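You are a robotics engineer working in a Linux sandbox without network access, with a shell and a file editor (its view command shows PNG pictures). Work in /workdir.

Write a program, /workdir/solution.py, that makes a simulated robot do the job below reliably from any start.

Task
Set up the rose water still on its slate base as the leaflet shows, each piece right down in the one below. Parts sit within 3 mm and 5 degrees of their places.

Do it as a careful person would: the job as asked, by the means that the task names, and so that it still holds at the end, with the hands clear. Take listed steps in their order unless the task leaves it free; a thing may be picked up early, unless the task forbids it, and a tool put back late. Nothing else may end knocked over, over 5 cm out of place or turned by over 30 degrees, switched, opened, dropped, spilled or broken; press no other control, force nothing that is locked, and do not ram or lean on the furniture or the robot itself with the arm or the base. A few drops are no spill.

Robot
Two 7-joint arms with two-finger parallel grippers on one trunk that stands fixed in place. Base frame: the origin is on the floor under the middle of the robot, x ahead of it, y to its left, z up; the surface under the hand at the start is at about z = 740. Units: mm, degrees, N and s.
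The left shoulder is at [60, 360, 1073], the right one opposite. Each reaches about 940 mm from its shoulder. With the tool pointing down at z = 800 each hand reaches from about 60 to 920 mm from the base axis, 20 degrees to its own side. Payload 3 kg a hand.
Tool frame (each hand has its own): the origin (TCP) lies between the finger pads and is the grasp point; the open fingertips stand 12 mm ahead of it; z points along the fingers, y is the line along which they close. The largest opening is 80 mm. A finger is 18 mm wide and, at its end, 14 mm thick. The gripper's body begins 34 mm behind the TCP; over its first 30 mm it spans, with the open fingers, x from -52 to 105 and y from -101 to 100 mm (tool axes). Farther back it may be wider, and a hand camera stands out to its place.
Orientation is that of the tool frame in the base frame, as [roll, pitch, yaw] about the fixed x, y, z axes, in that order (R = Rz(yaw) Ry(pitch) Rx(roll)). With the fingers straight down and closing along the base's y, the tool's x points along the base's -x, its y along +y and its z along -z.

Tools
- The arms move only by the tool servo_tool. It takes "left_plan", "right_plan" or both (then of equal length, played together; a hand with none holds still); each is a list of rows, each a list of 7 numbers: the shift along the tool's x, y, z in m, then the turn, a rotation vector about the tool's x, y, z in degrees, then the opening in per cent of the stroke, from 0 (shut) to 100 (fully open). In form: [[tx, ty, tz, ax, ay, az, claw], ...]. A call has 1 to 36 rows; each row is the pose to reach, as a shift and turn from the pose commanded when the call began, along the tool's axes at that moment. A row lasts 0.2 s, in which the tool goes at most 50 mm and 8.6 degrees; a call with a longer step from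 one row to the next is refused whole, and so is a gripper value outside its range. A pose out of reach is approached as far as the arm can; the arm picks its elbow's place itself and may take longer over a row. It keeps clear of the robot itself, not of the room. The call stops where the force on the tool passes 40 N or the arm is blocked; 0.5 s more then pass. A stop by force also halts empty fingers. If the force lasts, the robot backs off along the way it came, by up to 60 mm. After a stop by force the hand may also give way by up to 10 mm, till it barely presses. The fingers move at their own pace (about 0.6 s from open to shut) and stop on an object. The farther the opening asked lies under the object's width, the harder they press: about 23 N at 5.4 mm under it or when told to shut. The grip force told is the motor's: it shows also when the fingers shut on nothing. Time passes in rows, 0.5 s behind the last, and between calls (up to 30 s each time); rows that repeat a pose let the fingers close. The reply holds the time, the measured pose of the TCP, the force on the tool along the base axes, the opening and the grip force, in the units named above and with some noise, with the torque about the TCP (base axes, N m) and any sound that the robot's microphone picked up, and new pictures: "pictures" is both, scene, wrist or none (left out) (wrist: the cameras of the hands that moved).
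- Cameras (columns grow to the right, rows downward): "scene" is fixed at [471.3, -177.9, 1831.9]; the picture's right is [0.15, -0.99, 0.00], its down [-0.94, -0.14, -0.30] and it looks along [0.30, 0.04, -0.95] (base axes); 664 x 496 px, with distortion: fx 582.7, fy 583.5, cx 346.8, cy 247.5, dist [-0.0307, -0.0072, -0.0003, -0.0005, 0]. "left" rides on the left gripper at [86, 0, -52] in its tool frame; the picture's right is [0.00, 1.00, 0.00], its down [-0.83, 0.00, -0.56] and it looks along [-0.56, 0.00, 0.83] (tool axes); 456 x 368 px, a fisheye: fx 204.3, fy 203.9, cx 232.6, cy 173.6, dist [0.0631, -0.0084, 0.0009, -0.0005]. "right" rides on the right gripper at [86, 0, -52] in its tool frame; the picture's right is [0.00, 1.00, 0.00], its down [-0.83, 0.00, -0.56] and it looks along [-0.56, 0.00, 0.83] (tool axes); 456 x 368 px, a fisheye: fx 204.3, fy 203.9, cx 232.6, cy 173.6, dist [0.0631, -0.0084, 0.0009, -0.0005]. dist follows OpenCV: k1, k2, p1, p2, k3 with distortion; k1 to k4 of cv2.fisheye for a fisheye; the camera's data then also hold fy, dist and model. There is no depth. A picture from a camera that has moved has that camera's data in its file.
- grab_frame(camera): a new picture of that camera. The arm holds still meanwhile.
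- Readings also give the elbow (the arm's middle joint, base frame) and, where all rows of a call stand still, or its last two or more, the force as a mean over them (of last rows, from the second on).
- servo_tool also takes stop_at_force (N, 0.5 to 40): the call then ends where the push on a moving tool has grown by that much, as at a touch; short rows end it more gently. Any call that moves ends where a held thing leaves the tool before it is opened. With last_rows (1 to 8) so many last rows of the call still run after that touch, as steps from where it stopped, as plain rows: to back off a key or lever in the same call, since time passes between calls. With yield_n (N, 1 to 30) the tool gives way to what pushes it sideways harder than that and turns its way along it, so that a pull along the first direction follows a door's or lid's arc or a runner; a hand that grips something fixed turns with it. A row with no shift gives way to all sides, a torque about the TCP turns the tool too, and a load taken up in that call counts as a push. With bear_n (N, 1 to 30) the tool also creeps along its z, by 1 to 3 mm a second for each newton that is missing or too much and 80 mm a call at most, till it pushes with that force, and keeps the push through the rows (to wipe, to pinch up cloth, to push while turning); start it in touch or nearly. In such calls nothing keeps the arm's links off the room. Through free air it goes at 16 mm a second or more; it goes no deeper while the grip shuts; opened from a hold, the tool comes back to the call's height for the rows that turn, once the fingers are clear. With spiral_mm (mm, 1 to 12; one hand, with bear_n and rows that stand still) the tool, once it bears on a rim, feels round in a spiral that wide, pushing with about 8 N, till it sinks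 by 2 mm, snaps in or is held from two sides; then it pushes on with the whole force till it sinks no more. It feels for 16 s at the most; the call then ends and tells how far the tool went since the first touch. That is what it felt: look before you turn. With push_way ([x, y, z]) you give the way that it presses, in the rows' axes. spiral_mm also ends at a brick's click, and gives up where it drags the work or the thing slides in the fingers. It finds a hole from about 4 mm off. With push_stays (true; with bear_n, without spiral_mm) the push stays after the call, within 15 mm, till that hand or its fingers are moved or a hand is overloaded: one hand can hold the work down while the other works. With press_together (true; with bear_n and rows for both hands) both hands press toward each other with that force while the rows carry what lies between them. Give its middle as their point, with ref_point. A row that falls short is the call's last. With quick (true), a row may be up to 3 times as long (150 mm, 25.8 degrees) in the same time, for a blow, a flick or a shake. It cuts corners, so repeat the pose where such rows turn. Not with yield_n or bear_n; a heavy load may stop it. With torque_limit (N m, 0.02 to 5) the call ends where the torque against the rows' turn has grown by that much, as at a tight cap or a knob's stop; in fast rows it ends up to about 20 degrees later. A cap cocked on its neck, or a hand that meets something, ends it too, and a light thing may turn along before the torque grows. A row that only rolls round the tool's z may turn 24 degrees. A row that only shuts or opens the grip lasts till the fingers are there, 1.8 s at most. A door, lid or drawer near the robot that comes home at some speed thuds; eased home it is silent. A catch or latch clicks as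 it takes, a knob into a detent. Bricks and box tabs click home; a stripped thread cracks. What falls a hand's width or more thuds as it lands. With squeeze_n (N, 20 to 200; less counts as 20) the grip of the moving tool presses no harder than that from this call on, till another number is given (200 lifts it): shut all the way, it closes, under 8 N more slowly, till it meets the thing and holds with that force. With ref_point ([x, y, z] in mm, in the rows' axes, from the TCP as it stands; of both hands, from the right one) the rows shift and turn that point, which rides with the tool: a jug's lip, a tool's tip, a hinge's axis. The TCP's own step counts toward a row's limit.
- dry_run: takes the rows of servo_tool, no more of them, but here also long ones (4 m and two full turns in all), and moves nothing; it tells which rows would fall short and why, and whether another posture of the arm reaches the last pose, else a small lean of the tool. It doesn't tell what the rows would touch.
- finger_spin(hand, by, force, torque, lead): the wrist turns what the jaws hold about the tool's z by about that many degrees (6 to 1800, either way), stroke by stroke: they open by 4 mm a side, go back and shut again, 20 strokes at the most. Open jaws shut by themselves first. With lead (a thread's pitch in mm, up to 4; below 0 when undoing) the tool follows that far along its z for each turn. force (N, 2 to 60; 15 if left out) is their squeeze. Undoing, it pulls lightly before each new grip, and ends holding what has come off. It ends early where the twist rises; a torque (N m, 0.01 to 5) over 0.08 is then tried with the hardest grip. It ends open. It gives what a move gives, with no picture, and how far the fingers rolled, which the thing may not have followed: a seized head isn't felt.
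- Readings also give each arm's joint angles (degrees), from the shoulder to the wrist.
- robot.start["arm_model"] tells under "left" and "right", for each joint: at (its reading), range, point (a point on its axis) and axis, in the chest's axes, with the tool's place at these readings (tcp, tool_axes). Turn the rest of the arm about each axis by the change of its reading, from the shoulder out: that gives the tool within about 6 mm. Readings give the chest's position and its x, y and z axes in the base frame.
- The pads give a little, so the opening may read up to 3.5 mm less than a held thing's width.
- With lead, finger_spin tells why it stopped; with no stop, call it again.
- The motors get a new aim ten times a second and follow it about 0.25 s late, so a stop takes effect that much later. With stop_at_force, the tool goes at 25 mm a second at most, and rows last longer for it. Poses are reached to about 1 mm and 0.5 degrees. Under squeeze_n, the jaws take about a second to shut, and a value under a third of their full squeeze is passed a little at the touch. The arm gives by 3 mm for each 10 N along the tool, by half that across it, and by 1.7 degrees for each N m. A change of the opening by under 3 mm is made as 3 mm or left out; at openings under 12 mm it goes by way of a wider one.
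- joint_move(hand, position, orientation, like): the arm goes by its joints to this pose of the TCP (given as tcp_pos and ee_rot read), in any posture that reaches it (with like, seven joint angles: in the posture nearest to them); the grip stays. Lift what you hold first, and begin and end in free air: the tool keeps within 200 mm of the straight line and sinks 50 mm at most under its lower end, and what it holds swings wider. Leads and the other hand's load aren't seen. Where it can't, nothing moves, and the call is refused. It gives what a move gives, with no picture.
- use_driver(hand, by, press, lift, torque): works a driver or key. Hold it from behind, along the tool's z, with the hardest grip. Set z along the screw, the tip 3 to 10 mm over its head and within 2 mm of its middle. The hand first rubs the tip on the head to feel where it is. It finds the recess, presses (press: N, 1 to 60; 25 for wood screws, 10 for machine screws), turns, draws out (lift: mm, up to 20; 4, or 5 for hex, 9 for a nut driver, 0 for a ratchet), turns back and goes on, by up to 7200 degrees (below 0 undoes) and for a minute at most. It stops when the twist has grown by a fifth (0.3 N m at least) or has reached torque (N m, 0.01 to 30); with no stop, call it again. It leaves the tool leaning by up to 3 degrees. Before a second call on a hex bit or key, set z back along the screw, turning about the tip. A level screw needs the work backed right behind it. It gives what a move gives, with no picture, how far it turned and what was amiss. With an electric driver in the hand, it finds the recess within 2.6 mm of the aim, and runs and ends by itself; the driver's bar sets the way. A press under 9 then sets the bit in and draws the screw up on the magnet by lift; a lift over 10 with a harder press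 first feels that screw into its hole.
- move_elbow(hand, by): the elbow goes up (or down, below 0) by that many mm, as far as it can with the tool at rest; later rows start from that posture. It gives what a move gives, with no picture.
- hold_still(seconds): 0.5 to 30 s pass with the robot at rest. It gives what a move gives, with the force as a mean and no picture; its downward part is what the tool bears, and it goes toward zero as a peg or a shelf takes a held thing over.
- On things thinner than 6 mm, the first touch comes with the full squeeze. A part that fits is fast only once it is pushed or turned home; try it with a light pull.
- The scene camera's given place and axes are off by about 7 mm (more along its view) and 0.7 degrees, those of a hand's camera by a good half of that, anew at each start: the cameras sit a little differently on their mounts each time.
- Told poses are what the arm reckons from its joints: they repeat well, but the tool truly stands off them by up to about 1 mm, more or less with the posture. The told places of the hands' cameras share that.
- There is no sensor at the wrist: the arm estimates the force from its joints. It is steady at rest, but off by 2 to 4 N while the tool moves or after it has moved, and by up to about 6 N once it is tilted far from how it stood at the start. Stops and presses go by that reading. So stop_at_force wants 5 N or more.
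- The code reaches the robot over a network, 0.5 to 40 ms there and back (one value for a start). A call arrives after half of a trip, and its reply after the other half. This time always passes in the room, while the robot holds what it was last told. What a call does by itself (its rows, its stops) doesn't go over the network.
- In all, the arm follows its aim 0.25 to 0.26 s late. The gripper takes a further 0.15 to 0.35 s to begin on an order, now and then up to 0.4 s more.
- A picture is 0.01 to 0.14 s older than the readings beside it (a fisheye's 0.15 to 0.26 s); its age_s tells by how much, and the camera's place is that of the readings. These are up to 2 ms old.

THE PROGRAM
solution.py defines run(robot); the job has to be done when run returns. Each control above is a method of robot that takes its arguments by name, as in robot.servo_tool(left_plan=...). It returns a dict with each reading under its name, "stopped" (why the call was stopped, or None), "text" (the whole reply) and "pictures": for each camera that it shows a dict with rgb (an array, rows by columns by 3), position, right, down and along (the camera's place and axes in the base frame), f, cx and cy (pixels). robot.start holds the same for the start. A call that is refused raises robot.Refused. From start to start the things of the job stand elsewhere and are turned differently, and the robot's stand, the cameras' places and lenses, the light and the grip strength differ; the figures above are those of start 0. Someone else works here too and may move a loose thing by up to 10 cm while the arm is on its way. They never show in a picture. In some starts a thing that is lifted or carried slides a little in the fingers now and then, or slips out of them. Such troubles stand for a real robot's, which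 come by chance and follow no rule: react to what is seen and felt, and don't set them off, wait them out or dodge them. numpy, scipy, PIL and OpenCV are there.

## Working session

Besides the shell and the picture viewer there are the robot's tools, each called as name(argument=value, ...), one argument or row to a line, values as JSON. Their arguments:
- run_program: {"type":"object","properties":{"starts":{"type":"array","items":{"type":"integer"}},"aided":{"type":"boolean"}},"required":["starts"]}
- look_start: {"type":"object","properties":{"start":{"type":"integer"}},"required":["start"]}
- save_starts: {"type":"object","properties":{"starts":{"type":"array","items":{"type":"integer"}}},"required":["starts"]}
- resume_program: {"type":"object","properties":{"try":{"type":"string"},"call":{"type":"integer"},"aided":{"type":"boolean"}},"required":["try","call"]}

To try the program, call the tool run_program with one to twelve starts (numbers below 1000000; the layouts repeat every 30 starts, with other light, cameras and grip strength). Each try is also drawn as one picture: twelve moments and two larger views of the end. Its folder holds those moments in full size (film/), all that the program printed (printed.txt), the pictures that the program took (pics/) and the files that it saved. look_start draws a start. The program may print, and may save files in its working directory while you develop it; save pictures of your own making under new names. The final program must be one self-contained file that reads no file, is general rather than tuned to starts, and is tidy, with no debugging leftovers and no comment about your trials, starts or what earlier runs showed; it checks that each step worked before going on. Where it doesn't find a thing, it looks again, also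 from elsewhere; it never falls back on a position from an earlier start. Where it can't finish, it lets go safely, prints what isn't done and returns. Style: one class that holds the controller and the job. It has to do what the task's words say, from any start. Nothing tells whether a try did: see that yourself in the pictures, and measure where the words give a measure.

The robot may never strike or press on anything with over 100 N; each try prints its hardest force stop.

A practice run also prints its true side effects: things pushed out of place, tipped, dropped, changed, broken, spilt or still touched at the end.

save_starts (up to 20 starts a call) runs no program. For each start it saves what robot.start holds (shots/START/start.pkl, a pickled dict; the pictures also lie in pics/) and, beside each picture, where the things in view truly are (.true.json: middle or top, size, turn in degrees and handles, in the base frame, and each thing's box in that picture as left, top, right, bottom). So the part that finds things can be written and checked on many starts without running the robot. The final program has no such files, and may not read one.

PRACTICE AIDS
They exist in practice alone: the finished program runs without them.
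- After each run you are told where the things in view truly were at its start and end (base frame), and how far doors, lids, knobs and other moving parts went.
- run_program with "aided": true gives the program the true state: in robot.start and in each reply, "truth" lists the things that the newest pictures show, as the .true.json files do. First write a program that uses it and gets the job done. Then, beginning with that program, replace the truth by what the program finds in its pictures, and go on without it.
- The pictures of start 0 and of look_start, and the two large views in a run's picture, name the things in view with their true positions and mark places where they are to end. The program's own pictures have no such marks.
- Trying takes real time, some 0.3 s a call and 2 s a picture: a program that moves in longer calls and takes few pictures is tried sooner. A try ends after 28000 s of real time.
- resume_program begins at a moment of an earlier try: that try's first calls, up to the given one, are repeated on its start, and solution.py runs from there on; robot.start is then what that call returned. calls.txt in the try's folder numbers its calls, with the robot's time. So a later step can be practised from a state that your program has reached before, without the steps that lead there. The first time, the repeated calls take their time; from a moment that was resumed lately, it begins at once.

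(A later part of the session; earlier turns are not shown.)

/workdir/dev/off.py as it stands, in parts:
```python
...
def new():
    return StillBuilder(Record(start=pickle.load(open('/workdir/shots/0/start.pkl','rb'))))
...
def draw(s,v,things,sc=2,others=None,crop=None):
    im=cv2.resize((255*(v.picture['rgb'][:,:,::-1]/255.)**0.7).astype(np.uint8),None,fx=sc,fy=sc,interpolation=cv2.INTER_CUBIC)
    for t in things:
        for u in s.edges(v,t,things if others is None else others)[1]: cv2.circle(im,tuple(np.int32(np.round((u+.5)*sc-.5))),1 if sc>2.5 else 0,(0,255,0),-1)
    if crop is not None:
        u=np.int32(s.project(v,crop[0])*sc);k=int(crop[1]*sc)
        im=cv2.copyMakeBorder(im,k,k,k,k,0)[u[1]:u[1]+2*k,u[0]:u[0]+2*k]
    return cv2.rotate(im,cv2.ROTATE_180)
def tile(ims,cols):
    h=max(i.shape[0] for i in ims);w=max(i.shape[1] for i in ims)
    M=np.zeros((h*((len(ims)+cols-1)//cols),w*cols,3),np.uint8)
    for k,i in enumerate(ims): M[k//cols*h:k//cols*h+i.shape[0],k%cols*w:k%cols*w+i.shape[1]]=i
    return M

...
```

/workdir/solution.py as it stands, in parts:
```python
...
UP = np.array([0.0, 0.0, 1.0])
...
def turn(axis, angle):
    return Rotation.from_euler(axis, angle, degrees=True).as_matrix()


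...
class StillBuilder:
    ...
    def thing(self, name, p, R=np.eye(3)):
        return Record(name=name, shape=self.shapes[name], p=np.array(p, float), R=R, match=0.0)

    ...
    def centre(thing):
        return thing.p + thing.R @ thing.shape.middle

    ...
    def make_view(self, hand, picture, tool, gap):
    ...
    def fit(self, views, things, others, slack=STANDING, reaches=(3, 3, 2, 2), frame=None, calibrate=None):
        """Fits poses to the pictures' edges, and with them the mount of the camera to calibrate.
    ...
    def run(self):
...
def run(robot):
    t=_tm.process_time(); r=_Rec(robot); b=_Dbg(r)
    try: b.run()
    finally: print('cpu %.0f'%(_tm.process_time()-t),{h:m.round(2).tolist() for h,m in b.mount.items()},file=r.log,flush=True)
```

```bash
cd /workdir; cat src/4move.py src/5job.py src/9run.py; cat dev/tail.py; cat mk.sh
```

```text
    # ---------------------------------------------------------------- moving

    def pose(self, hand):
        return np.array(self.reading[hand + '_tcp_pos'], float), turn('xyz', self.reading[hand + '_ee_rot'])

    def gap(self, hand):
        return self.reading[hand + '_finger_gap']

    def scenery(self):
        return [t for t in self.things.values() if not (self.held and t is self.held.part)]

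    def hold(self, hand, part):
        """Ties the part to the tool as both stand now."""
        p, R = self.pose(hand)
        self.held = Record(hand=hand, part=part, p=(part.p - p) @ R, R=R.T @ part.R, gap=self.gap(hand))

    def servo(self, hand, poses, **options):
        """Plays one row for each pose. Returns whether they all ran."""
        while poses:
            p0, R0 = self.pose(hand)
            turns = [Rotation.from_matrix(R0.T @ R).as_rotvec(degrees=True) for _, R in poses[:35]]
            count = next((k for k, t in enumerate(turns) if np.linalg.norm(t) > 150), len(turns))
            rows = [[*map(float, (p - p0) @ R0 / 1000), *map(float, t), self.opening[hand] / .8]
                    for (p, _), t in zip(poses[:count], turns)]
            self.reading = self.robot.servo_tool(**{hand + '_plan': rows + rows[-1:]}, **options)
            stopped, held, poses = self.reading['stopped'], self.held, poses[count:]
            if held and held.hand == hand:
                p, R = self.pose(hand)
                held.part.p, held.part.R = p + R @ held.p, R @ held.R
                if 'left the tool' in str(stopped) or self.gap(hand) < held.gap - max(4, .3 * held.gap):
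                    self.held = None
                    raise Setback(f'the {held.part.name} slipped out of the fingers')
            if stopped:
                return False
        return True

    @staticmethod
    def spaced(poses, step):
        """Rows along the poses, at most a step apart."""
        p, R = (np.array(v) for v in zip(*poses))
        turns = Rotation.from_matrix(R)
        effort = np.maximum(np.linalg.norm(np.diff(p, axis=0), axis=1) / step,
                            np.degrees((turns[:-1].inv() * turns[1:]).magnitude()) / min(7, step / 2))
        marks = np.r_[0, np.cumsum(effort + 1e-6)]
        stops = np.linspace(0, marks[-1], int(marks[-1]) + 2)[1:]
        return list(zip(np.c_[tuple(np.interp(stops, marks, axis) for axis in p.T)],
                        Slerp(marks, turns)(stops).as_matrix()))

    def shift(self, hand, by, step, **options):
        """Moves the tool in a straight line without turning it. Returns whether it got there."""
        p, R = self.pose(hand)
        return self.servo(hand, self.spaced([(p, R), (p + by, R)], step), **options)

    def travel(self, hand, goal):
        """Goes to the goal, or to the lowest clear place above it. Returns False if there is no way."""
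        start, carrying = self.pose(hand), self.held and self.held.hand == hand
        load = self.load_points(self.held.part, start) if carrying else None
        gap = self.gap(hand) if carrying else max(self.gap(hand), self.opening[hand])
        poses = self.route(hand, start, goal, self.scenery(), gap, load)
        if poses is None:
            return False
        step = 24 if carrying else 40
        rows = self.spaced([start, poses[0]], step)
        rows = rows + rows[-1:] if poses[0][0][2] > start[0][2] + 2 else []
        if not self.servo(hand, rows + self.spaced(poses if rows else [start] + poses[1:], step)):
            raise Setback(f'the {hand} arm met something on its way')
        return np.linalg.norm(self.pose(hand)[0] - poses[-1][0]) < 6

    def go(self, hand, goal):
        if not self.travel(hand, goal):
            raise Setback(f'the {hand} hand found no way')

    def set_jaws(self, hand, opening):
        self.opening[hand] = min(opening, 80.0)
        self.servo(hand, [self.pose(hand)])

    def facing(self, hand, p, yaw=0.0):
        """An upright tool pose at p, with the yaw counted from the arm's direction."""
        way = np.array(p) - self.shoulder[hand]
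        return np.array(p, float), tool_axes(np.degrees(np.arctan2(way[1], way[0])) + yaw)

    def park(self, hand):
        goal = self.facing(hand, PARK[hand])
        p, R = self.pose(hand)
        if np.linalg.norm(p - goal[0]) > 10 and not self.travel(hand, goal):
            p, R = self.pose(hand)
            self.shift(hand, UP * max(0, 1050 - p[2]) + (self.shoulder[hand] - p) * (.1, .1, 0), 20, stop_at_force=15)
            self.go(hand, goal)

    def use(self, hand):
        """Clears the other arm out of the way."""
        self.park('left' if hand == 'right' else 'right')

    def look(self, hand):
        picture = self.robot.grab_frame(camera=hand)['pictures'][hand]
        return self.make_view(hand, picture, self.pose(hand), self.gap(hand))

    # ---------------------------------------------------------------- taking stock

    def survey(self, height=1000):
        """Pictures of the whole table, by each hand from its own side."""
        views = []
        for hand, side in HANDS.items():
            self.use(hand)
            self.opening[hand] = 80.0
            for x, y in SURVEY:
                if self.travel(hand, (np.array([x, side * y, height], float), tool_axes(0))):
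                    views.append(self.look(hand))
        return views

    def calibrate(self, hand, views):
        """Measures how the hand's camera sits, from three sides of the slate. Returns the new views."""
        self.use(hand)
        slate, near = self.things['slate'], []
        way = (slate.p - self.shoulder[hand]) * (1, 1, 0)
        p = self.shoulder[hand] + unit(way) * min(np.linalg.norm(way), 770)
        for yaw in (-75, 0, 75):
            if self.travel(hand, self.facing(hand, (*p[:2], TABLE + 160), yaw * HANDS[hand])):
                near.append(self.look(hand))
        views = near + self.best_views([v for v in views if v.hand == hand], slate, 2)
        self.fit(views, [slate], [], TURNED, (12, 12, 8, 8, 5), calibrate=hand)
        self.things = self.with_slate(slate.p, slate.R)
        self.fit(views, [self.things[n] for n in ('slate', *RINGS)], [], TURNED, (4, 3, 3, 2, 2), calibrate=hand)
        if self.things['slate'].match < .55:
            raise Setback('the slate was not where it had been seen')
        return near

    def find(self, views, layer, name, stances=None, least=GOOD_MATCH):
        """Enters the thing's best place among the known things, if it is a good one."""
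        self.things.pop(name, None)
        for thing in self.search(views, layer, name, list(self.things.values()), stances):
            if thing.match > least:
                self.things[name] = thing
        return self.things.get(name)

    def find_fixtures(self, views):
        """Finds the slate and the leaflets, and with the slate's help calibrates the cameras."""
        layer = self.colour_layers(views)
        self.things, self.table_end = {}, self.find_table_end(layer)
        if not self.find(views, layer, 'slate', least=.15):
            raise Setback('the slate was not found')
        for k, leaflet in enumerate(self.search(views, layer, 'leaflet', [], keep=4)):
            if k == 0 or (leaflet.match > .5 and abs(leaflet.p[1] - self.things['leaflet'].p[1]) > 450):
                self.things.setdefault('leaflet' if k == 0 else 'other leaflet', leaflet)
        views = views + [view for hand in ('right', 'left') for view in self.calibrate(hand, views)]
        for leaflet in (t for t in self.things.values() if t.name == 'leaflet'):
            self.settle(self.best_views(views, leaflet), leaflet, [], 9)
        return views

    def find_loose_things(self, views):
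        layer = self.colour_layers(views)
        for name in FINDING_ORDER + ('pipe rest',):
            if name not in self.seated:
                self.things.pop(name, None)
        for name in FINDING_ORDER:
            if name in self.seated:
                continue
            cooler = self.things.get('coil cooler')
            if name == 'cooler block' and cooler and abs(cooler.p[2] - TABLE - COOLER_IN_BLOCK) < 1:
                trials = [self.thing(name, (*cooler.p[:2], TABLE), turn('z', a)) for a in range(0, 90, 10)]
                for trial in trials:
                    self.fit(self.best_views(views, trial), [trial], [cooler], (1, 1, 0, 0, 0, 10))
                self.things[name] = max(trials, key=lambda t: t.match)
                continue
            thing = self.find(views, layer, name, least=.2 if name == 'rose' else GOOD_MATCH)
            if thing and name == 'pipe':
                self.things['pipe rest'] = self.thing('pipe rest', thing.p - PIPE_IN_REST * UP, thing.R)

    def take_stock(self, attempt):
        """Looks over the table and finds everything on it anew."""
        views = self.survey(1000 - 45 * (attempt % 3))
        if not self.calibrated:
            views = self.find_fixtures(views)
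            self.calibrated = True
        self.find_loose_things(views)
        missing = [name for name in PARTS if name not in self.things]
        if missing:
            raise Setback('not found: ' + ', '.join(missing))

    # ---------------------------------------------------------------- handling

    def take(self, hand, part, tool):
        """Grips the part with the tool pose planned for it, after a look from just above."""
        width, planned = GRIPS[part.name].width, self.thing(part.name, part.p, part.R)
        self.use(hand)
        self.opening[hand] = min(80.0, width + FINGER_PLAY)
        self.go(hand, tool)
        view = self.look(hand)
        self.settle([view], part, self.scenery(), 8)
        self.note('hover', part, planned)
        if part.match < GOOD_MATCH:
            raise Setback(f'the {part.name} is not where it was')
        swing = part.R @ planned.R.T
        p, R = part.p + swing @ (tool[0] - planned.p), swing @ tool[1]
        above = np.r_[p[:2], self.pose(hand)[0][2]]
        rows = self.spaced([self.pose(hand), (above, R)], 8) + self.spaced([(above, R), (p, R)], 4)
        if not self.servo(hand, rows, stop_at_force=8) and np.linalg.norm(self.pose(hand)[0] - p) > 2:
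            if not self.shift(hand, p - self.pose(hand)[0], 1.5, stop_at_force=8):
                self.shift(hand, 60 * UP, 10)
                raise Setback(f'the hand met something on its way down to the {part.name}')
        self.set_jaws(hand, 0)
        view, planned = self.look(hand), self.thing(part.name, part.p, part.R)
        self.settle([view], part, self.scenery(), 3)
        self.note('grip', part, planned)
        if abs(self.gap(hand) - width + 1) > 3.5:
            self.set_jaws(hand, width + FINGER_PLAY + 6)
            self.shift(hand, 60 * UP, 10)
            raise Setback(f'the fingers did not close on the {part.name}')
        self.hold(hand, part)

    def let_go(self, hand):
        width, self.held = self.gap(hand), None
        self.set_jaws(hand, width + FINGER_PLAY + 1)
        self.shift(hand, 50 * UP, 10)

    def measure_load(self, view):
        """Measures how the part sits in the fingers now."""
        part = self.held.part
        before = self.thing(part.name, part.p, part.R)
        self.fit([view], [part], [], IN_HAND, (6, 4, 3, 2, 2), frame=view.tool)
        self.note('load', part, before)
        self.hold(view.hand, part)

    def measure_seat(self, name, views):
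        """Measures the piece, or for the pipe the two pieces, that the part goes into."""
        for seat in ('onion head', 'coil cooler') if name == 'pipe' else (PARTS[name].seat,):
            seat = self.things[seat]
            before = self.thing(seat.name, seat.p, seat.R)
            self.settle(views, seat, list(self.things.values()), 4)
            self.note('seat', seat, before)
            if seat.match < GOOD_MATCH:
                raise Setback(f'the {seat.name} is not where it was')

    def tool_for(self, target, lift):
        """The tool pose that holds the load in line with the target, so far above it."""
        part, (p, R) = self.held.part, self.pose(self.held.hand)
        if part.shape.round:
            swing = np.degrees(np.cross(part.R[:, 2], target.R[:, 2]))
        else:
            swing = Rotation.from_matrix(target.R @ part.R.T).as_rotvec(degrees=True)
        swing = spin(swing * (np.linalg.norm(swing) > .5))
        return target.p + lift * UP + swing @ (p - part.p), swing @ R

    def bring(self, target, lift):
        hand = self.held.hand
        goal = self.tool_for(target, lift)
        over = np.r_[goal[0][:2], max(goal[0][2], self.pose(hand)[0][2])], goal[1]
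        self.servo(hand, self.spaced([self.pose(hand), over], 8) + self.spaced([over, goal], 4), stop_at_force=8)

    def press_down(self, target, force=6):
        """Lowers the load till it bears on something. Returns how far it then stands above the target."""
        part = self.held.part
        self.shift(self.held.hand, target.p - 2.5 * UP - part.p, 1, stop_at_force=force)
        return part.p[2] - target.p[2]

    def insert(self, hand, part, tool):
        """Carries the held part to its seat and sets it right down in it."""
        name, depth, views = part.name, PARTS[part.name].depth, []
        for side in (1, -1):
            if self.travel(hand, (tool[0] + side * 62 * tool[1][:, 1] * (1, 1, 0) + (depth + 20) * UP, tool[1])):
                views.append(self.look(hand))
        self.go(hand, (tool[0] + (depth + 10) * UP, tool[1]))
        for nudge in NUDGES:
            view = self.look(hand)
            self.measure_load(view)
            self.measure_seat(name, views + [view])
            target = self.seat_pose(name, self.things)
            target.p[:2] += nudge
            self.bring(target, depth + 4)
            short = self.press_down(target)
            self.note('press', part, target)
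            if 1.5 < short and abs(short - depth) > 1.5:
                short = self.press_down(target, 10)
                self.note('press2', part, target)
            if short <= 1.5:
                return
            self.shift(hand, (depth + 12 - short) * UP, 4)
        raise Setback(f'the {name} did not go into its seat')

    def sits_right(self, name, views):
        """Measures a placed part and tells whether it sits right down in its seat."""
        part, target = self.things[name], self.seat_pose(name, self.things)
        trial = self.thing(name, part.p, part.R)
        self.fit(views, [trial], [t for t in self.scenery() if t is not part], LOOSE, (6, 4, 3, 2, 2))
        self.note('placed', trial, target)
        tilt = np.degrees(np.arccos(min(1, trial.R[2, 2])))
        if trial.match > GOOD_MATCH and tilt < 4 and np.linalg.norm(trial.p - target.p) < 3:
            part.p, part.R = np.r_[trial.p[:2], target.p[2]], target.R
            self.fit(views, [part], self.scenery())
            return True
        return False

    def transfer(self, part, plan):
        """Takes the part and puts it in its seat or, if the plan has a target, on the table there."""
        hand = plan.hand
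        self.take(hand, part, plan.take)
        self.shift(hand, 16 * UP, 4)
        if plan.target:
            self.go(hand, plan.put)
            self.stand_on_table(plan.target)
            return
        self.insert(hand, part, plan.put)
        self.let_go(hand)
        if not self.sits_right(part.name, [self.look(hand)]):
            raise Setback(f'the {part.name} does not sit right')
        self.seated.add(part.name)

    def stand_on_table(self, target):
        hand, part = self.held.hand, self.held.part
        self.measure_load(self.look(hand))
        self.bring(target, 6)
        self.press_down(self.thing(part.name, target.p - 3 * UP))
        self.let_go(hand)
        part.p[2], part.R = TABLE, np.eye(3)

    def shift_slate(self, plan):
        """Draws the slate a little nearer by its large ring."""
        hand = plan.hand
        self.take(hand, self.things['large ring'], plan.take)
        self.held, start = None, self.pose(hand)
        goal = start[0] + plan.put[0] - plan.take[0], plan.put[1]
        self.servo(hand, self.spaced([start, goal], 3), stop_at_force=25)
        self.let_go(hand)
        self.things = self.with_slate(plan.target.p, plan.target.R)
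        self.settle([self.look(hand)], self.things['slate'], [], 8)
        self.things = self.with_slate(self.things['slate'].p, self.things['slate'].R)

    # ---------------------------------------------------------------- the job

    def remaining(self):
        return [name for name in PARTS if name not in self.seated]

    def build(self):
        if not self.seated and not self.slate_shifted:
            plan = self.plan_slate_shift()
            if plan:
                self.slate_shifted = True
                self.shift_slate(plan)
        for name in self.remaining()[1:]:
            plan = self.plan_part(name)
            if plan and plan.target:
                self.transfer(self.things[name], plan)
        for name in self.remaining():
            for _ in range(3):
                plan = self.plan_part(name)
                if plan is None:
                    raise Setback(f'no way was found to move the {name}')
                self.note('plan', self.things[name], plan)
                self.transfer(self.things[name], plan)
                if name in self.seated:
                    break
            else:
                raise Setback(f'the {name} could not be brought to its seat')

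    def run(self):
        for attempt in range(2):
            try:
                self.take_stock(attempt)
                self.build()
                break
            except Setback as setback:
                print(f'Setback: {setback}.')
                break
        print('remaining', self.remaining())

    def note(self, *a):
        pass


def run(robot):
    StillBuilder(robot).run()
import pickle as _pk, time as _tm
_TN={'tea light':'tea light','stove sleeve':'stove sleeve','boiler':'copper boiler','petal column':'petal column','onion head':'onion head','bottle':'rose water bottle','coil cooler':'coil cooler','pipe':'swan neck pipe'}
class _Rec:
    def __init__(s,robot):
        s._r=robot; s.start=robot.start; s.Refused=robot.Refused; s.f=open('rec.pkl','wb'); s.log=open('log.txt','w'); _pk.dump(dict(robot.start),s.f); s.n=0; s.pics=0
    def __getattr__(s,name):
        def call(**kw):
            r=getattr(s._r,name)(**kw); s.n+=1; s.pics+=name=='grab_frame'
            _pk.dump((name,kw,dict(r)),s.f); s.f.flush()
            if r.get('stopped'): print('   call',s.n,str(r['stopped'])[:150],file=s.log,flush=True)
            return r
        return call
class _Dbg(StillBuilder):
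    def note(s,tag,a,b=None):
        r=s.robot; f=lambda v:'['+' '.join('%.1f'%x for x in v)+']'
        if tag=='plan':
            R=b.take[1]; line='%s %s lean %.0f cost %.1f yaw %.0f->%.0f %s'%(f(a.p),b.hand,np.degrees(np.arccos(min(1,-R[2,2])))*(1 if R[2,0]<0 else -1),b.cost,s.posture(b.hand,*b.take).yaw,s.posture(b.hand,*b.put).yaw,f(b.target.p) if b.target else '')
        elif b is None: line='%s m%.2f axis %s'%(f(a.p),a.match,f(a.R[:,2]*57.3))
        else:
            d=Rotation.from_matrix(a.R@b.R.T).as_rotvec(degrees=True) if not a.shape.round else np.degrees(np.cross(b.R[:,2],a.R[:,2]))
            line='d%s r%s m%.2f n%d'%(f(a.p-b.p),f(d),a.match,getattr(a,'seen',0))
            if tag in('placed','grip'): line+=' at'+f(a.p)
            if tag=='grip': line+=' gap %.1f %.1f'%(s.gap('left'),s.gap('right'))
        print('%3d/%2d %4.0fs %-6s %-6s %s'%(r.n,r.pics,s.reading['time_s'],a.name[:6],tag,line),file=r.log,flush=True)
def run(robot):
    t=_tm.process_time(); r=_Rec(robot); b=_Dbg(r)
    try: b.run()
    finally: print('cpu %.0f'%(_tm.process_time()-t),{h:m.round(2).tolist() for h,m in b.mount.items()},file=r.log,flush=True)
#!/bin/bash
cd /workdir
if [ "$1" = final ]; then cat src/[0-9]*.py > solution.py; else cat src/[0-8]*.py dev/tail.py > solution.py; fi
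python3 -c "import ast;ast.parse(open('solution.py').read())" && wc -l solution.py
```

```bash
cd /workdir; ls runs; ls runs/011_start1 runs/011_start1/film runs/011_start1/pics; cat runs/011_start1/log.txt; cat runs/011_start25/log.txt; cat dev/off.py
```

```text
002_start1
004_start3
005_start4
006_start9
007_start0
008_start4
009_start0
009_start1
009_start10
009_start11
009_start2
009_start3
009_start4
009_start5
009_start6
009_start7
009_start8
009_start9
010_start4
011_start1
011_start25
runs/011_start1:
calls.txt
film
film.png
log.txt
pics
printed.txt
rec.pkl
solution.py

runs/011_start1/film:
00_0s.png
01_14s.png
02_26s.png
03_41s.png
04_64s.png
05_81s.png
06_99s.png
07_115s.png
08_129s.png
09_144s.png
10_162s.png
11_179s.png

runs/011_start1/pics:
000_left.json
000_left.png
000_right.json
000_right.png
000_scene.json
000_scene.png
003_left.json
003_left.png
006_left.json
006_left.png
008_left.json
008_left.png
010_left.json
010_left.png
014_right.json
014_right.png
016_right.json
016_right.png
019_right.json
019_right.png
021_right.json
021_right.png
024_right.json
024_right.png
026_right.json
026_right.png
029_right.json
029_right.png
033_left.json
033_left.png
035_left.json
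035_left.png
038_left.json
038_left.png
042_left.json
042_left.png
046_left.json
046_left.png
050_left.json
050_left.png
052_left.json
052_left.png
054_left.json
054_left.png
061_left.json
061_left.png
065_left.json
065_left.png
069_left.json
069_left.png
073_left.json
073_left.png
075_left.json
075_left.png
081_left.json
081_left.png
087_left.json
087_left.png
092_left.json
092_left.png
098_left.json
098_left.png
104_left.json
104_left.png
110_left.json
110_left.png
115_left.json
115_left.png
121_left.json
121_left.png
127_left.json
127_left.png
 31/14   47s tea li plan   [870.4 221.1 740.0] left lean -12 cost 5.0 yaw -169->-192 
 34/15   67s tea li hover  d[-0.9 0.6 -0.0] r[-0.0 0.0 -0.0] m0.78 n82
 37/16   76s tea li grip   d[-1.7 0.5 0.0] r[0.0 0.0 -0.0] m0.90 n51 at[867.7 222.2 740.0] gap 36.0 80.1
 44/19   84s tea li load   d[-0.6 0.2 0.2] r[0.1 0.4 0.0] m0.81 n54
 44/19   84s small  seat   d[-1.0 0.1 0.0] r[-0.0 -0.0 0.0] m0.89 n192
 46/19   90s tea li press  d[0.5 -0.2 0.4] r[-0.1 -0.1 0.0] m0.81 n54
 49/20   93s tea li placed d[1.5 -0.1 0.8] r[0.0 -0.2 0.0] m0.84 n68 at[751.5 54.6 756.8]
 49/20   93s stove  plan   [660.7 222.6 740.0] left lean 0 cost 0.1 yaw 36->36 
 52/21  102s stove  hover  d[0.2 -0.2 0.0] r[0.0 0.0 0.0] m0.73 n236
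 55/22  110s stove  grip   d[-0.5 0.8 0.0] r[0.0 0.0 0.0] m0.61 n174 at[660.4 223.2 740.0] gap 58.5 80.1
 60/24  117s stove  load   d[-0.1 -0.0 0.0] r[-0.0 0.1 0.0] m0.26 n160
 60/24  117s small  seat   d[1.4 -0.2 0.0] r[-0.0 0.0 -0.0] m0.76 n114
   call 62 stopped in row 5 (left hand): the force on the tool changed by as much as was asked; the commanded pose now lies on the row's line, as far along as th
 62/24  120s stove  press  d[0.8 0.0 8.4] r[-0.1 0.2 0.0] m0.26 n160
   call 63 stopped in row 6 (left hand): the force on the tool changed by as much as was asked; the commanded pose now lies on the row's line, as far along as th
 63/24  122s stove  press2 d[0.7 0.1 8.4] r[-0.1 0.3 0.0] m0.26 n160
 65/25  124s stove  load   d[0.0 0.2 -0.0] r[-0.0 0.2 -0.0] m0.29 n173
 65/25  124s small  seat   d[0.1 -0.5 -0.0] r[-0.0 -0.0 0.0] m0.56 n63
   call 67 stopped in row 6 (left hand): the force on the tool changed by as much as was asked; the commanded pose now lies on the row's line, as far along as th
 67/25  127s stove  press  d[0.3 0.4 8.3] r[0.1 0.0 -0.0] m0.29 n173
   call 68 stopped in row 5 (left hand): the force on the tool changed by as much as was asked; the commanded pose now lies on the row's line, as far along as th
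 68/25  128s stove  press2 d[-0.2 0.3 8.3] r[0.1 0.0 -0.0] m0.29 n173
 70/26  130s stove  load   d[0.5 0.5 -0.1] r[-0.1 0.2 0.0] m0.30 n173
 70/26  130s small  seat   d[0.1 0.4 -0.0] r[0.0 -0.0 0.0] m0.63 n57
   call 72 stopped in row 4 (left hand): the force on the tool changed by as much as was asked; the commanded pose now lies on the row's line, as far along as th
 72/26  132s stove  press  d[-0.1 0.4 8.4] r[0.1 0.2 -0.0] m0.30 n173
   call 73 stopped in row 6 (left hand): the force on the tool changed by as much as was asked; the commanded pose now lies on the row's line, as far along as th
 73/26  134s stove  press2 d[-0.1 0.4 8.4] r[0.1 0.2 -0.0] m0.30 n173
 75/27  135s stove  load   d[0.2 0.2 -0.1] r[-0.0 0.1 0.0] m0.28 n173
 75/27  135s small  seat   d[-0.0 -0.1 -0.0] r[0.0 -0.0 0.0] m0.61 n59
   call 77 stopped in row 6 (left hand): the force on the tool changed by as much as was asked; the commanded pose now lies on the row's line, as far along as th
 77/27  138s stove  press  d[0.8 0.4 8.5] r[0.1 0.4 -0.0] m0.28 n173
   call 78 stopped in row 8 (left hand): the force on the tool changed by as much as was asked; the commanded pose now lies on the row's line, as far along as th
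 78/27  140s stove  press2 d[1.3 0.6 8.1] r[0.0 0.4 -0.0] m0.28 n173
 80/28  141s stove  load   d[-0.3 -0.2 -0.1] r[-0.1 0.2 0.0] m0.28 n173
 80/28  141s small  seat   d[0.0 -0.1 -0.0] r[0.0 -0.0 0.0] m0.61 n49
   call 82 stopped in row 6 (left hand): the force on the tool changed by as much as was asked; the commanded pose now lies on the row's line, as far along as th
 82/28  144s stove  press  d[0.2 0.6 8.4] r[-0.1 -0.1 0.0] m0.28 n173
   call 83 stopped in row 9 (left hand): the force on the tool changed by as much as was asked; the commanded pose now lies on the row's line, as far along as th
 83/28  147s stove  press2 d[0.3 0.7 8.0] r[0.2 0.1 -0.0] m0.28 n173
 85/29  148s stove  load   d[0.2 0.2 0.2] r[-0.0 0.1 -0.0] m0.28 n174
 85/29  148s small  seat   d[-0.0 -0.0 -0.0] r[0.0 -0.0 0.0] m0.56 n66
   call 86 stopped in row 5 (left hand): the force on the tool changed by as much as was asked; the commanded pose now lies on the row's line, as far along as th
   call 87 stopped in row 6 (left hand): the force on the tool changed by as much as was asked; the commanded pose now lies on the row's line, as far along as th
 87/29  151s stove  press  d[0.1 -0.2 14.0] r[0.3 0.1 -0.0] m0.28 n174
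   call 88 stopped in row 8 (left hand): the force on the tool changed by as much as was asked; the commanded pose now lies on the row's line, as far along as th
 88/29  153s stove  press2 d[0.2 -0.3 14.0] r[0.3 0.1 -0.0] m0.28 n174
 90/30  154s stove  load   d[-0.3 -0.1 -0.3] r[-0.1 0.2 0.0] m0.28 n173
 90/30  154s small  seat   d[0.0 0.1 -0.0] r[-0.0 -0.0 0.0] m0.64 n52
   call 92 stopped in row 6 (left hand): the force on the tool changed by as much as was asked; the commanded pose now lies on the row's line, as far along as th
 92/30  157s stove  press  d[-0.1 0.2 7.8] r[0.1 0.3 -0.0] m0.28 n173
   call 93 stopped in row 6 (left hand): the force on the tool changed by as much as was asked; the commanded pose now lies on the row's line, as far along as th
 93/30  159s stove  press2 d[-0.1 0.2 7.8] r[-0.0 0.4 0.0] m0.28 n173
 95/31  160s stove  load   d[-0.4 -0.1 -0.3] r[-0.1 0.2 0.0] m0.28 n172
 95/31  160s small  seat   d[-0.1 -0.1 -0.0] r[0.0 -0.0 0.0] m0.55 n68
   call 96 stopped in row 4 (left hand): the force on the tool changed by as much as was asked; the commanded pose now lies on the row's line, as far along as th
   call 97 stopped in row 5 (left hand): the force on the tool changed by as much as was asked; the commanded pose now lies on the row's line, as far along as th
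 97/31  163s stove  press  d[0.6 -0.1 13.4] r[0.2 0.1 -0.0] m0.28 n172
   call 98 stopped in row 8 (left hand): the force on the tool changed by as much as was asked; the commanded pose now lies on the row's line, as far along as th
 98/31  165s stove  press2 d[0.5 -0.0 13.4] r[0.2 0.1 -0.0] m0.28 n172
100/32  166s stove  load   d[-0.4 -0.2 -0.2] r[-0.2 0.3 0.0] m0.29 n172
100/32  166s small  seat   d[0.1 -0.0 -0.0] r[-0.0 -0.0 -0.0] m0.62 n47
   call 102 stopped in row 5 (left hand): the force on the tool changed by as much as was asked; the commanded pose now lies on the row's line, as far along as th
102/32  169s stove  press  d[0.8 -0.4 13.3] r[0.2 0.4 -0.0] m0.29 n172
   call 103 stopped in row 6 (left hand): the force on the tool changed by as much as was asked; the commanded pose now lies on the row's line, as far along as th
103/32  171s stove  press2 d[0.1 -0.7 13.3] r[0.1 0.3 -0.0] m0.29 n172
105/33  172s stove  load   d[-0.3 -0.2 0.3] r[0.0 0.1 0.0] m0.30 n172
105/33  172s small  seat   d[-0.2 0.1 0.0] r[-0.0 0.0 -0.0] m0.67 n74
   call 107 stopped in row 8 (left hand): the force on the tool changed by as much as was asked; the commanded pose now lies on the row's line, as far along as th
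107/33  175s stove  press  d[0.7 -0.1 7.5] r[0.1 0.3 -0.0] m0.30 n172
   call 108 stopped in row 7 (left hand): the force on the tool changed by as much as was asked; the commanded pose now lies on the row's line, as far along as th
108/33  177s stove  press2 d[0.6 -0.5 7.4] r[0.1 0.3 -0.0] m0.30 n172
cpu 15 {'left': [3.12, 3.26, -1.55, 0.12, -0.3, -0.05], 'right': [1.9, 2.42, -5.93, -0.48, 0.06, -0.03]}
 31/14   48s tea li plan   [829.9 161.6 740.0] left lean 6 cost 0.2 yaw -12->-12 
 33/15   57s tea li hover  d[0.4 -1.4 0.0] r[-0.0 -0.0 0.0] m0.84 n82
 36/16   66s tea li grip   d[1.7 -0.5 -0.0] r[-0.0 -0.0 0.0] m0.66 n46 at[832.0 159.6 740.0] gap 34.8 80.1
 43/19   74s tea li load   d[-0.1 -0.1 -0.2] r[-0.1 -0.5 -0.0] m0.83 n46
 43/19   74s small  seat   d[0.8 0.6 0.0] r[-0.0 0.0 0.0] m0.67 n270
 45/19   79s tea li press  d[0.7 0.0 -0.5] r[-0.1 -0.4 0.0] m0.83 n46
 48/20   82s tea li placed d[0.9 -0.6 -1.0] r[-0.4 -1.8 0.0] m0.94 n59 at[710.4 59.1 755.0]
 48/20   82s stove  plan   [820.8 402.6 740.0] left lean 0 cost 0.0 yaw -48->-48 
 50/21   86s stove  hover  d[-0.2 -0.5 -0.0] r[-0.0 0.0 -0.0] m0.72 n235
 53/22   94s stove  grip   d[1.1 -0.3 0.0] r[0.0 0.0 -0.0] m0.54 n167 at[821.7 401.8 740.0] gap 58.0 80.1
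 60/25  104s stove  load   d[-0.2 0.3 0.8] r[-0.2 -0.2 0.0] m0.53 n149
 60/25  104s small  seat   d[-0.5 -1.6 0.0] r[0.0 0.0 -0.0] m0.77 n173
   call 62 stopped in row 14 (left hand): the force on the tool changed by as much as was asked; the commanded pose now lies on the row's line, as far along as t
 62/25  109s stove  press  d[0.2 0.1 0.7] r[0.1 0.0 -0.0] m0.53 n149
 65/26  112s stove  placed d[-1.0 0.7 1.1] r[0.4 0.3 -0.0] m0.56 n204 at[708.0 58.7 757.1]
 65/26  112s boiler plan   [624.6 322.3 740.0] left lean 0 cost 0.0 yaw -60->-60 
 67/27  116s boiler hover  d[1.3 -0.2 0.0] r[-0.0 0.0 -0.0] m0.73 n212
 70/28  121s boiler grip   d[0.9 0.3 0.0] r[0.0 0.0 -0.0] m0.56 n160 at[626.7 322.3 740.0] gap 58.0 80.1
 77/31  130s boiler load   d[-0.4 0.8 0.3] r[0.4 0.2 0.0] m0.62 n160
 77/31  130s stove  seat   d[-0.4 -0.2 0.0] r[0.0 0.0 0.0] m0.45 n217
 79/31  135s boiler press  d[0.8 0.2 -1.4] r[0.2 -0.0 0.0] m0.62 n160
 82/32  139s boiler placed d[-0.9 0.1 -1.3] r[0.3 0.7 -0.0] m0.71 n212 at[707.4 57.7 793.7]
 82/32  139s petal  plan   [578.2 17.7 740.0] left lean -0 cost 0.0 yaw 12->12 
 84/33  142s petal  hover  d[0.5 -0.2 -0.0] r[0.0 -0.0 -0.0] m0.72 n302
 87/34  150s petal  grip   d[0.2 -0.4 0.0] r[-0.0 -0.0 -0.0] m0.71 n263 at[578.9 17.1 740.0] gap 58.8 80.1
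 94/37  158s petal  load   d[0.5 -0.1 0.3] r[0.1 -0.4 -0.0] m0.72 n271
 94/37  158s boiler seat   d[-0.1 -0.7 -0.0] r[0.0 -0.0 -0.0] m0.67 n455
 96/37  164s petal  press  d[0.1 0.2 -1.5] r[0.0 -0.6 0.0] m0.72 n271
 99/38  168s petal  placed d[1.0 -0.3 -2.6] r[-0.4 -1.5 0.0] m0.76 n295 at[708.7 57.0 874.4]
 99/38  168s onion  plan   [746.8 260.7 740.0] left lean 0 cost 0.0 yaw -60->-60 
101/39  171s onion  hover  d[0.7 0.3 -0.0] r[-0.0 -0.0 -0.0] m0.68 n160
104/40  177s onion  grip   d[1.7 0.0 0.0] r[0.0 0.0 -0.0] m0.66 n132 at[749.2 261.0 740.0] gap 16.1 80.1
111/43  186s onion  load   d[-0.6 0.4 0.6] r[0.1 0.2 -0.0] m0.70 n133
111/43  186s petal  seat   d[-1.1 0.2 -0.0] r[-0.0 -0.0 0.0] m0.61 n623
113/43  192s onion  press  d[-0.3 0.2 -1.5] r[0.0 0.1 -0.0] m0.70 n133
116/44  195s onion  placed d[-0.0 0.2 -0.0] r[-1.0 -0.8 0.0] m0.55 n157 at[707.2 57.3 923.0]
116/44  195s bottle plan   [632.5 -276.2 740.0] right lean 6 cost 0.6 yaw 108->96 
119/45  203s bottle hover  d[-1.1 1.0 0.0] r[0.0 -0.0 0.0] m0.64 n193
122/46  211s bottle grip   d[-0.6 -0.6 0.0] r[0.0 -0.0 -0.0] m0.57 n131 at[630.8 -275.8 740.0] gap 31.2 53.6
129/49  220s bottle load   d[-0.1 0.1 0.5] r[0.2 -0.0 0.0] m0.58 n131
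129/49  220s large  seat   d[-0.3 0.9 -0.0] r[-0.0 -0.0 0.0] m0.83 n311
   call 131 stopped in row 21 (right hand): the force on the tool changed by as much as was asked; the commanded pose now lies on the row's line, as far along as 
131/49  227s bottle press  d[0.3 0.4 0.4] r[0.5 -0.1 0.0] m0.58 n131
134/50  230s bottle placed d[-0.7 2.8 -1.2] r[1.5 -0.2 0.0] m0.68 n191 at[714.9 -57.3 754.8]
cpu 12 {'left': [-3.06, 2.99, 0.52, -0.08, 0.08, 0.04], 'right': [0.38, -1.47, 1.39, -0.4, 0.34, -0.31]}
import sys,pickle,json,time,glob
import numpy as np, cv2
from scipy.spatial.transform import Rotation as Rot
np.set_printoptions(precision=2,suppress=True,linewidth=170)
src=''.join(open(f).read() for f in sorted(glob.glob('/workdir/src/[0-8]*.py')))
exec(src)
L=json.load(open('/workdir/layouts.json'))
TN={'tea light':'tea light','stove sleeve':'stove sleeve','boiler':'copper boiler','petal column':'petal column','onion head':'onion head','bottle':'rose water bottle','coil cooler':'coil cooler','pipe':'swan neck pipe','slate':'slate base','cooler block':'cooler block','leaflet':'leaflet','glass dome':'glass dome','rose':'rose head','pipe rest':'pipe rest'}
def new():
    return StillBuilder(Record(start=pickle.load(open('/workdir/shots/0/start.pkl','rb'))))
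def lv(s,f,h=None):
    d=pickle.load(open(f,'rb')); r=d['read']; h=h or ('right' if 'right' in f.split('/')[-1] else 'left')
    v=s.make_view(h,d['pic'],(np.array(r[h+'_tcp_pos']),Rot.from_euler('xyz',r[h+'_ee_rot'],degrees=True).as_matrix()),r[h+'_finger_gap']); v.truth=d['truth']; return v
def draw(s,v,things,sc=2,others=None,crop=None):
    im=cv2.resize((255*(v.picture['rgb'][:,:,::-1]/255.)**0.7).astype(np.uint8),None,fx=sc,fy=sc,interpolation=cv2.INTER_CUBIC)
    for t in things:
        for u in s.edges(v,t,things if others is None else others)[1]: cv2.circle(im,tuple(np.int32(np.round((u+.5)*sc-.5))),1 if sc>2.5 else 0,(0,255,0),-1)
    if crop is not None:
        u=np.int32(s.project(v,crop[0])*sc);k=int(crop[1]*sc)
        im=cv2.copyMakeBorder(im,k,k,k,k,0)[u[1]:u[1]+2*k,u[0]:u[0]+2*k]
    return cv2.rotate(im,cv2.ROTATE_180)
def tile(ims,cols):
    h=max(i.shape[0] for i in ims);w=max(i.shape[1] for i in ims)
    M=np.zeros((h*((len(ims)+cols-1)//cols),w*cols,3),np.uint8)
    for k,i in enumerate(ims): M[k//cols*h:k//cols*h+i.shape[0],k%cols*w:k%cols*w+i.shape[1]]=i
    return M

def world(s,k):
    T=L[str(k)];W={}
    for n,tn in TN.items():
        t=T.get(tn)
        if t is None: continue
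        R=turn('z',t['yaw']);p=np.array([*t['centre'][:2],t['foot_top_z'][0]],float)
        if n=='leaflet': p-=96*R[:,1]
        if n=='rose': p[2]=740
        W[n]=s.thing(n,p,np.eye(3) if s.shapes[n].round else R)
    for n,o in RINGS.items(): W[n]=s.thing(n,W['slate'].p+W['slate'].R@o)
    W['pipe rest']=s.thing('pipe rest',W['pipe'].p-[0,0,12],W['pipe'].R)
    sh=T['plate block']['centre'][1]-400 if 'plate block' in T else T['name plate']['centre'][1]-400 if 'name plate' in T else 200
    W.setdefault('glass dome',s.thing('glass dome',[800,455+sh,740]));W.setdefault('rose',s.thing('rose',[650,505+sh,740]))
    s.table_end=max(-680,-775+sh)
    return W
def lean(R): return np.degrees(np.arccos(min(1,-R[2,2])))*(1 if R[2,0]<0 else -1)
```

```bash
cd /workdir; cat runs/011_start1/printed.txt | tail -40; python3 dev/mont.py pics/m.png 3 1.3 1 runs/011_start1/pics/0{54,61,65,69,73,75}_left.png; cat dev/mont.py; sed -n 50,70p runs/011_start1/calls.txt
```

```text
Setback: the stove sleeve did not go into its seat.
remaining ['stove sleeve', 'boiler', 'petal column', 'onion head', 'bottle', 'coil cooler', 'pipe']
import sys,cv2,numpy as np
# mont.py out cols scale rot files...
out,cols,sc,rot=sys.argv[1],int(sys.argv[2]),float(sys.argv[3]),int(sys.argv[4])
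ims=[]
for f in sys.argv[5:]:
    im=cv2.imread(f)
    if rot: im=cv2.rotate(im,cv2.ROTATE_180)
    im=cv2.resize(im,None,fx=sc,fy=sc,interpolation=cv2.INTER_CUBIC)
    cv2.putText(im,f.split('/')[-1][:-4],(3,14),0,0.5,(0,255,0),1)
    ims.append(im)
h=max(i.shape[0] for i in ims);w=max(i.shape[1] for i in ims)
M=np.zeros((h*((len(ims)+cols-1)//cols),w*cols,3),np.uint8)
for k,i in enumerate(ims): M[k//cols*h:k//cols*h+i.shape[0],k%cols*w:k%cols*w+i.shape[1]]=i
cv2.imwrite(out,M)
50 98.7 s servo_tool
51 101.8 s servo_tool
52 101.8 s grab_frame
53 108.4 s servo_tool
54 110.4 s servo_tool
55 110.4 s grab_frame
56 112.7 s servo_tool
57 115.2 s servo_tool
58 115.2 s grab_frame
59 116.6 s servo_tool
60 116.6 s grab_frame
61 119.0 s servo_tool
62 120.5 s servo_tool
63 122.2 s servo_tool
64 123.5 s servo_tool
65 123.5 s grab_frame
66 124.9 s servo_tool
67 126.6 s servo_tool
68 128.2 s servo_tool
69 129.5 s servo_tool
70 129.5 s grab_frame
```

View /workdir/pics/m.png

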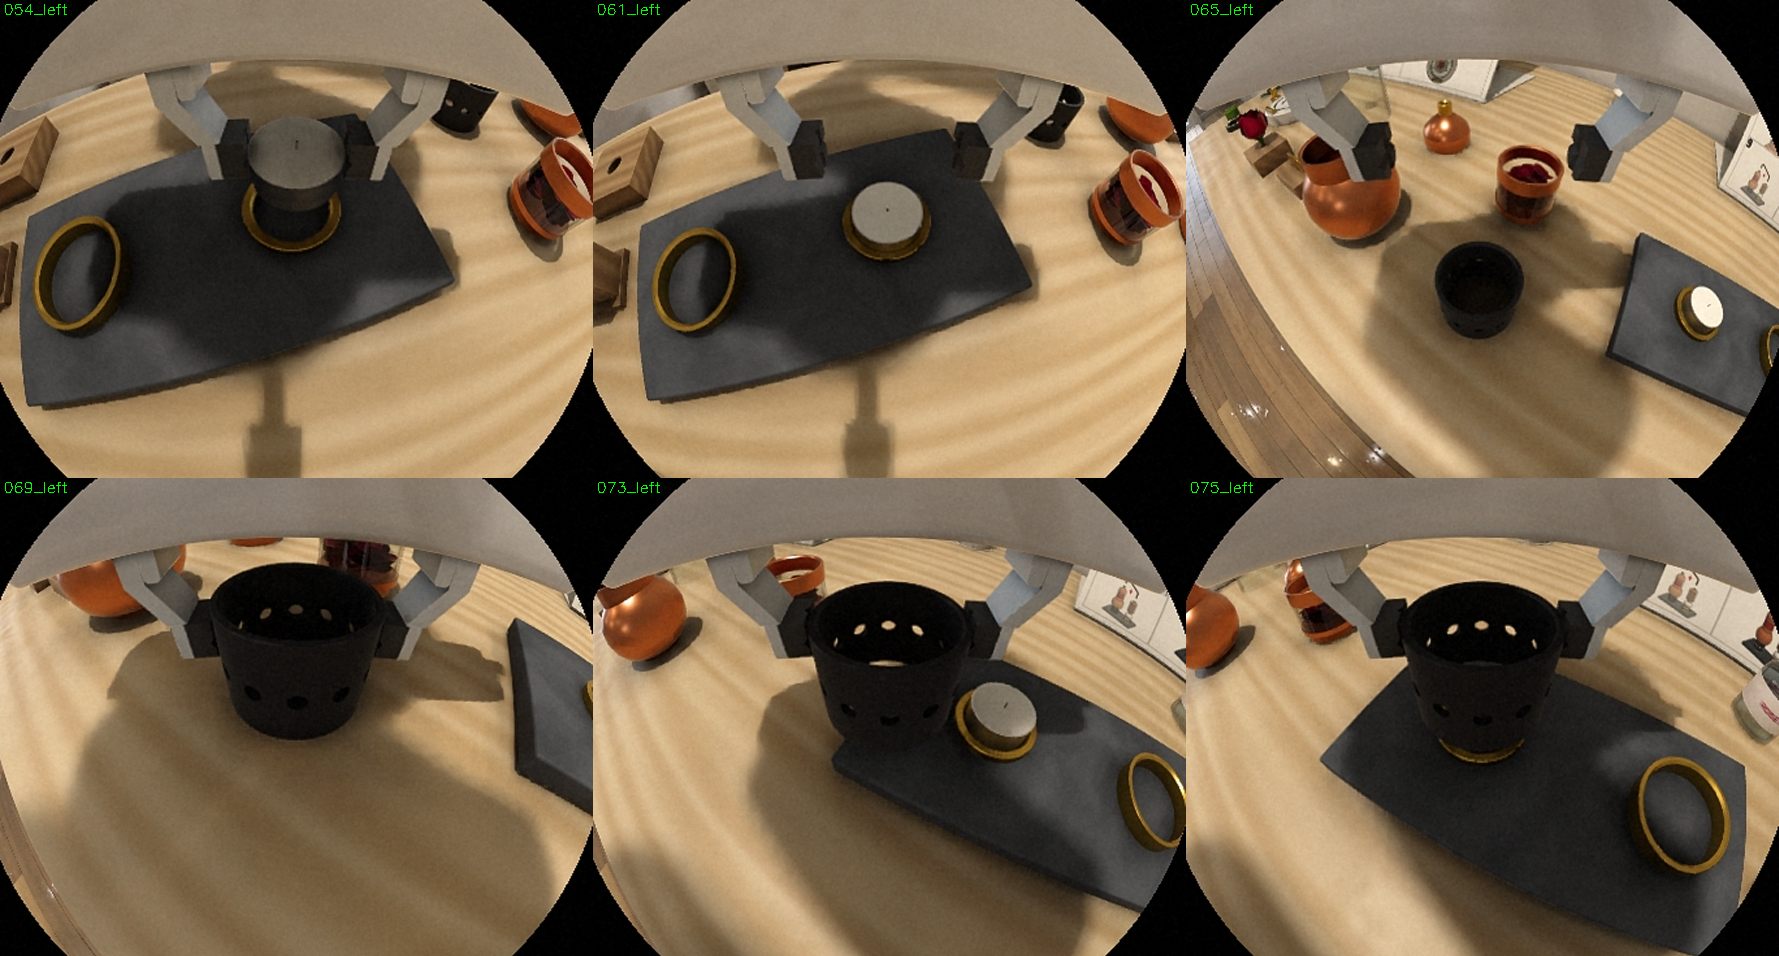

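```bash
cd /workdir; cat > dev/rep.py <<'E'
from off import *
class Stop(Exception): pass
def load(d):
    f=open(d+'/rec.pkl','rb'); out=[]
    while True:
        try: out.append(pickle.load(f))
        except EOFError: return out
class Rep:
    class Refused(Exception): pass
    def __init__(s,d,stop=10**9):
        s.rec=load(d); s.start=s.rec[0]; s.n=0; s.stop=stop
    def __getattr__(s,name):
        def call(**kw):
            if s.n>=s.stop or s.n+1>=len(s.rec): raise Stop()
            s.n+=1; nm,k,r=s.rec[s.n]
            if nm!=name: print('diverged at',s.n,nm,name); raise Stop()
            return r
        return call
def state(d,stop):
    """state of the run's own code at a call, moved onto the current class"""
    ns={}; code=open(d+'/solution.py').read(); exec(code[:code.index('import pickle as _pk')],ns)
    r=Rep(d,stop); b=ns['StillBuilder'](r)
    try: b.run()
    except Stop: pass
    s=new()
    for k in ('mount','table_end','seated','reading','opening','shoulder'): setattr(s,k,getattr(b,k))
    s.things={k:s.thing(t.name,t.p,t.R) for k,t in b.things.items()}
    s.held=b.held
    if s.held: s.held.part=s.things[s.held.part.name]
    s.rec=r.rec
    return s
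def rview(s,n):
    nm,kw,r=s.rec[n]; h=kw['camera']
    return s.make_view(h,r['pictures'][h],(np.array(r[h+'_tcp_pos']),turn('xyz',r[h+'_ee_rot'])),r[h+'_finger_gap'])
E
cat > dev/a1.py <<'E'
from rep import *
s=state('/workdir/runs/011_start1',57)
ims=[]
for n in (55,58,60,65):
    v=rview(s,n); p,R=v.tool
    best=None
    for dz in (0,4,8,12,16):
        t=s.thing('stove sleeve',p+R@s.held.p-dz*UP,R@s.held.R)
        s.fit([v],[t],[],(3,.5,3,.5,3,.5),(5,4,3,2,2),frame=v.tool)
        print(n,dz,(t.p-p)@R-s.held.p,t.R[:,2]*57,round(t.match,2),t.seen)
        if best is None or t.match>best.match: best=t
    ims.append(draw(s,v,[best],3,crop=(s.centre(best),90)))
cv2.imwrite('/workdir/pics/m.png',tile(ims,4))
E
cd dev; time python3 a1.py
```

```text
Traceback (most recent call last):
  File "/workdir/dev/a1.py", line 5, in <module>
    v=rview(s,n); p,R=v.tool
  File "/workdir/dev/rep.py", line 34, in rview
    return s.make_view(h,r['pictures'][h],(np.array(r[h+'_tcp_pos']),turn('xyz',r[h+'_ee_rot'])),r[h+'_finger_gap'])
                                                    ~^^^^^^^^^^^^^^
KeyError: 'left_tcp_pos'

real	0m14.589s
user	0m14.324s
sys	0m0.382s
```

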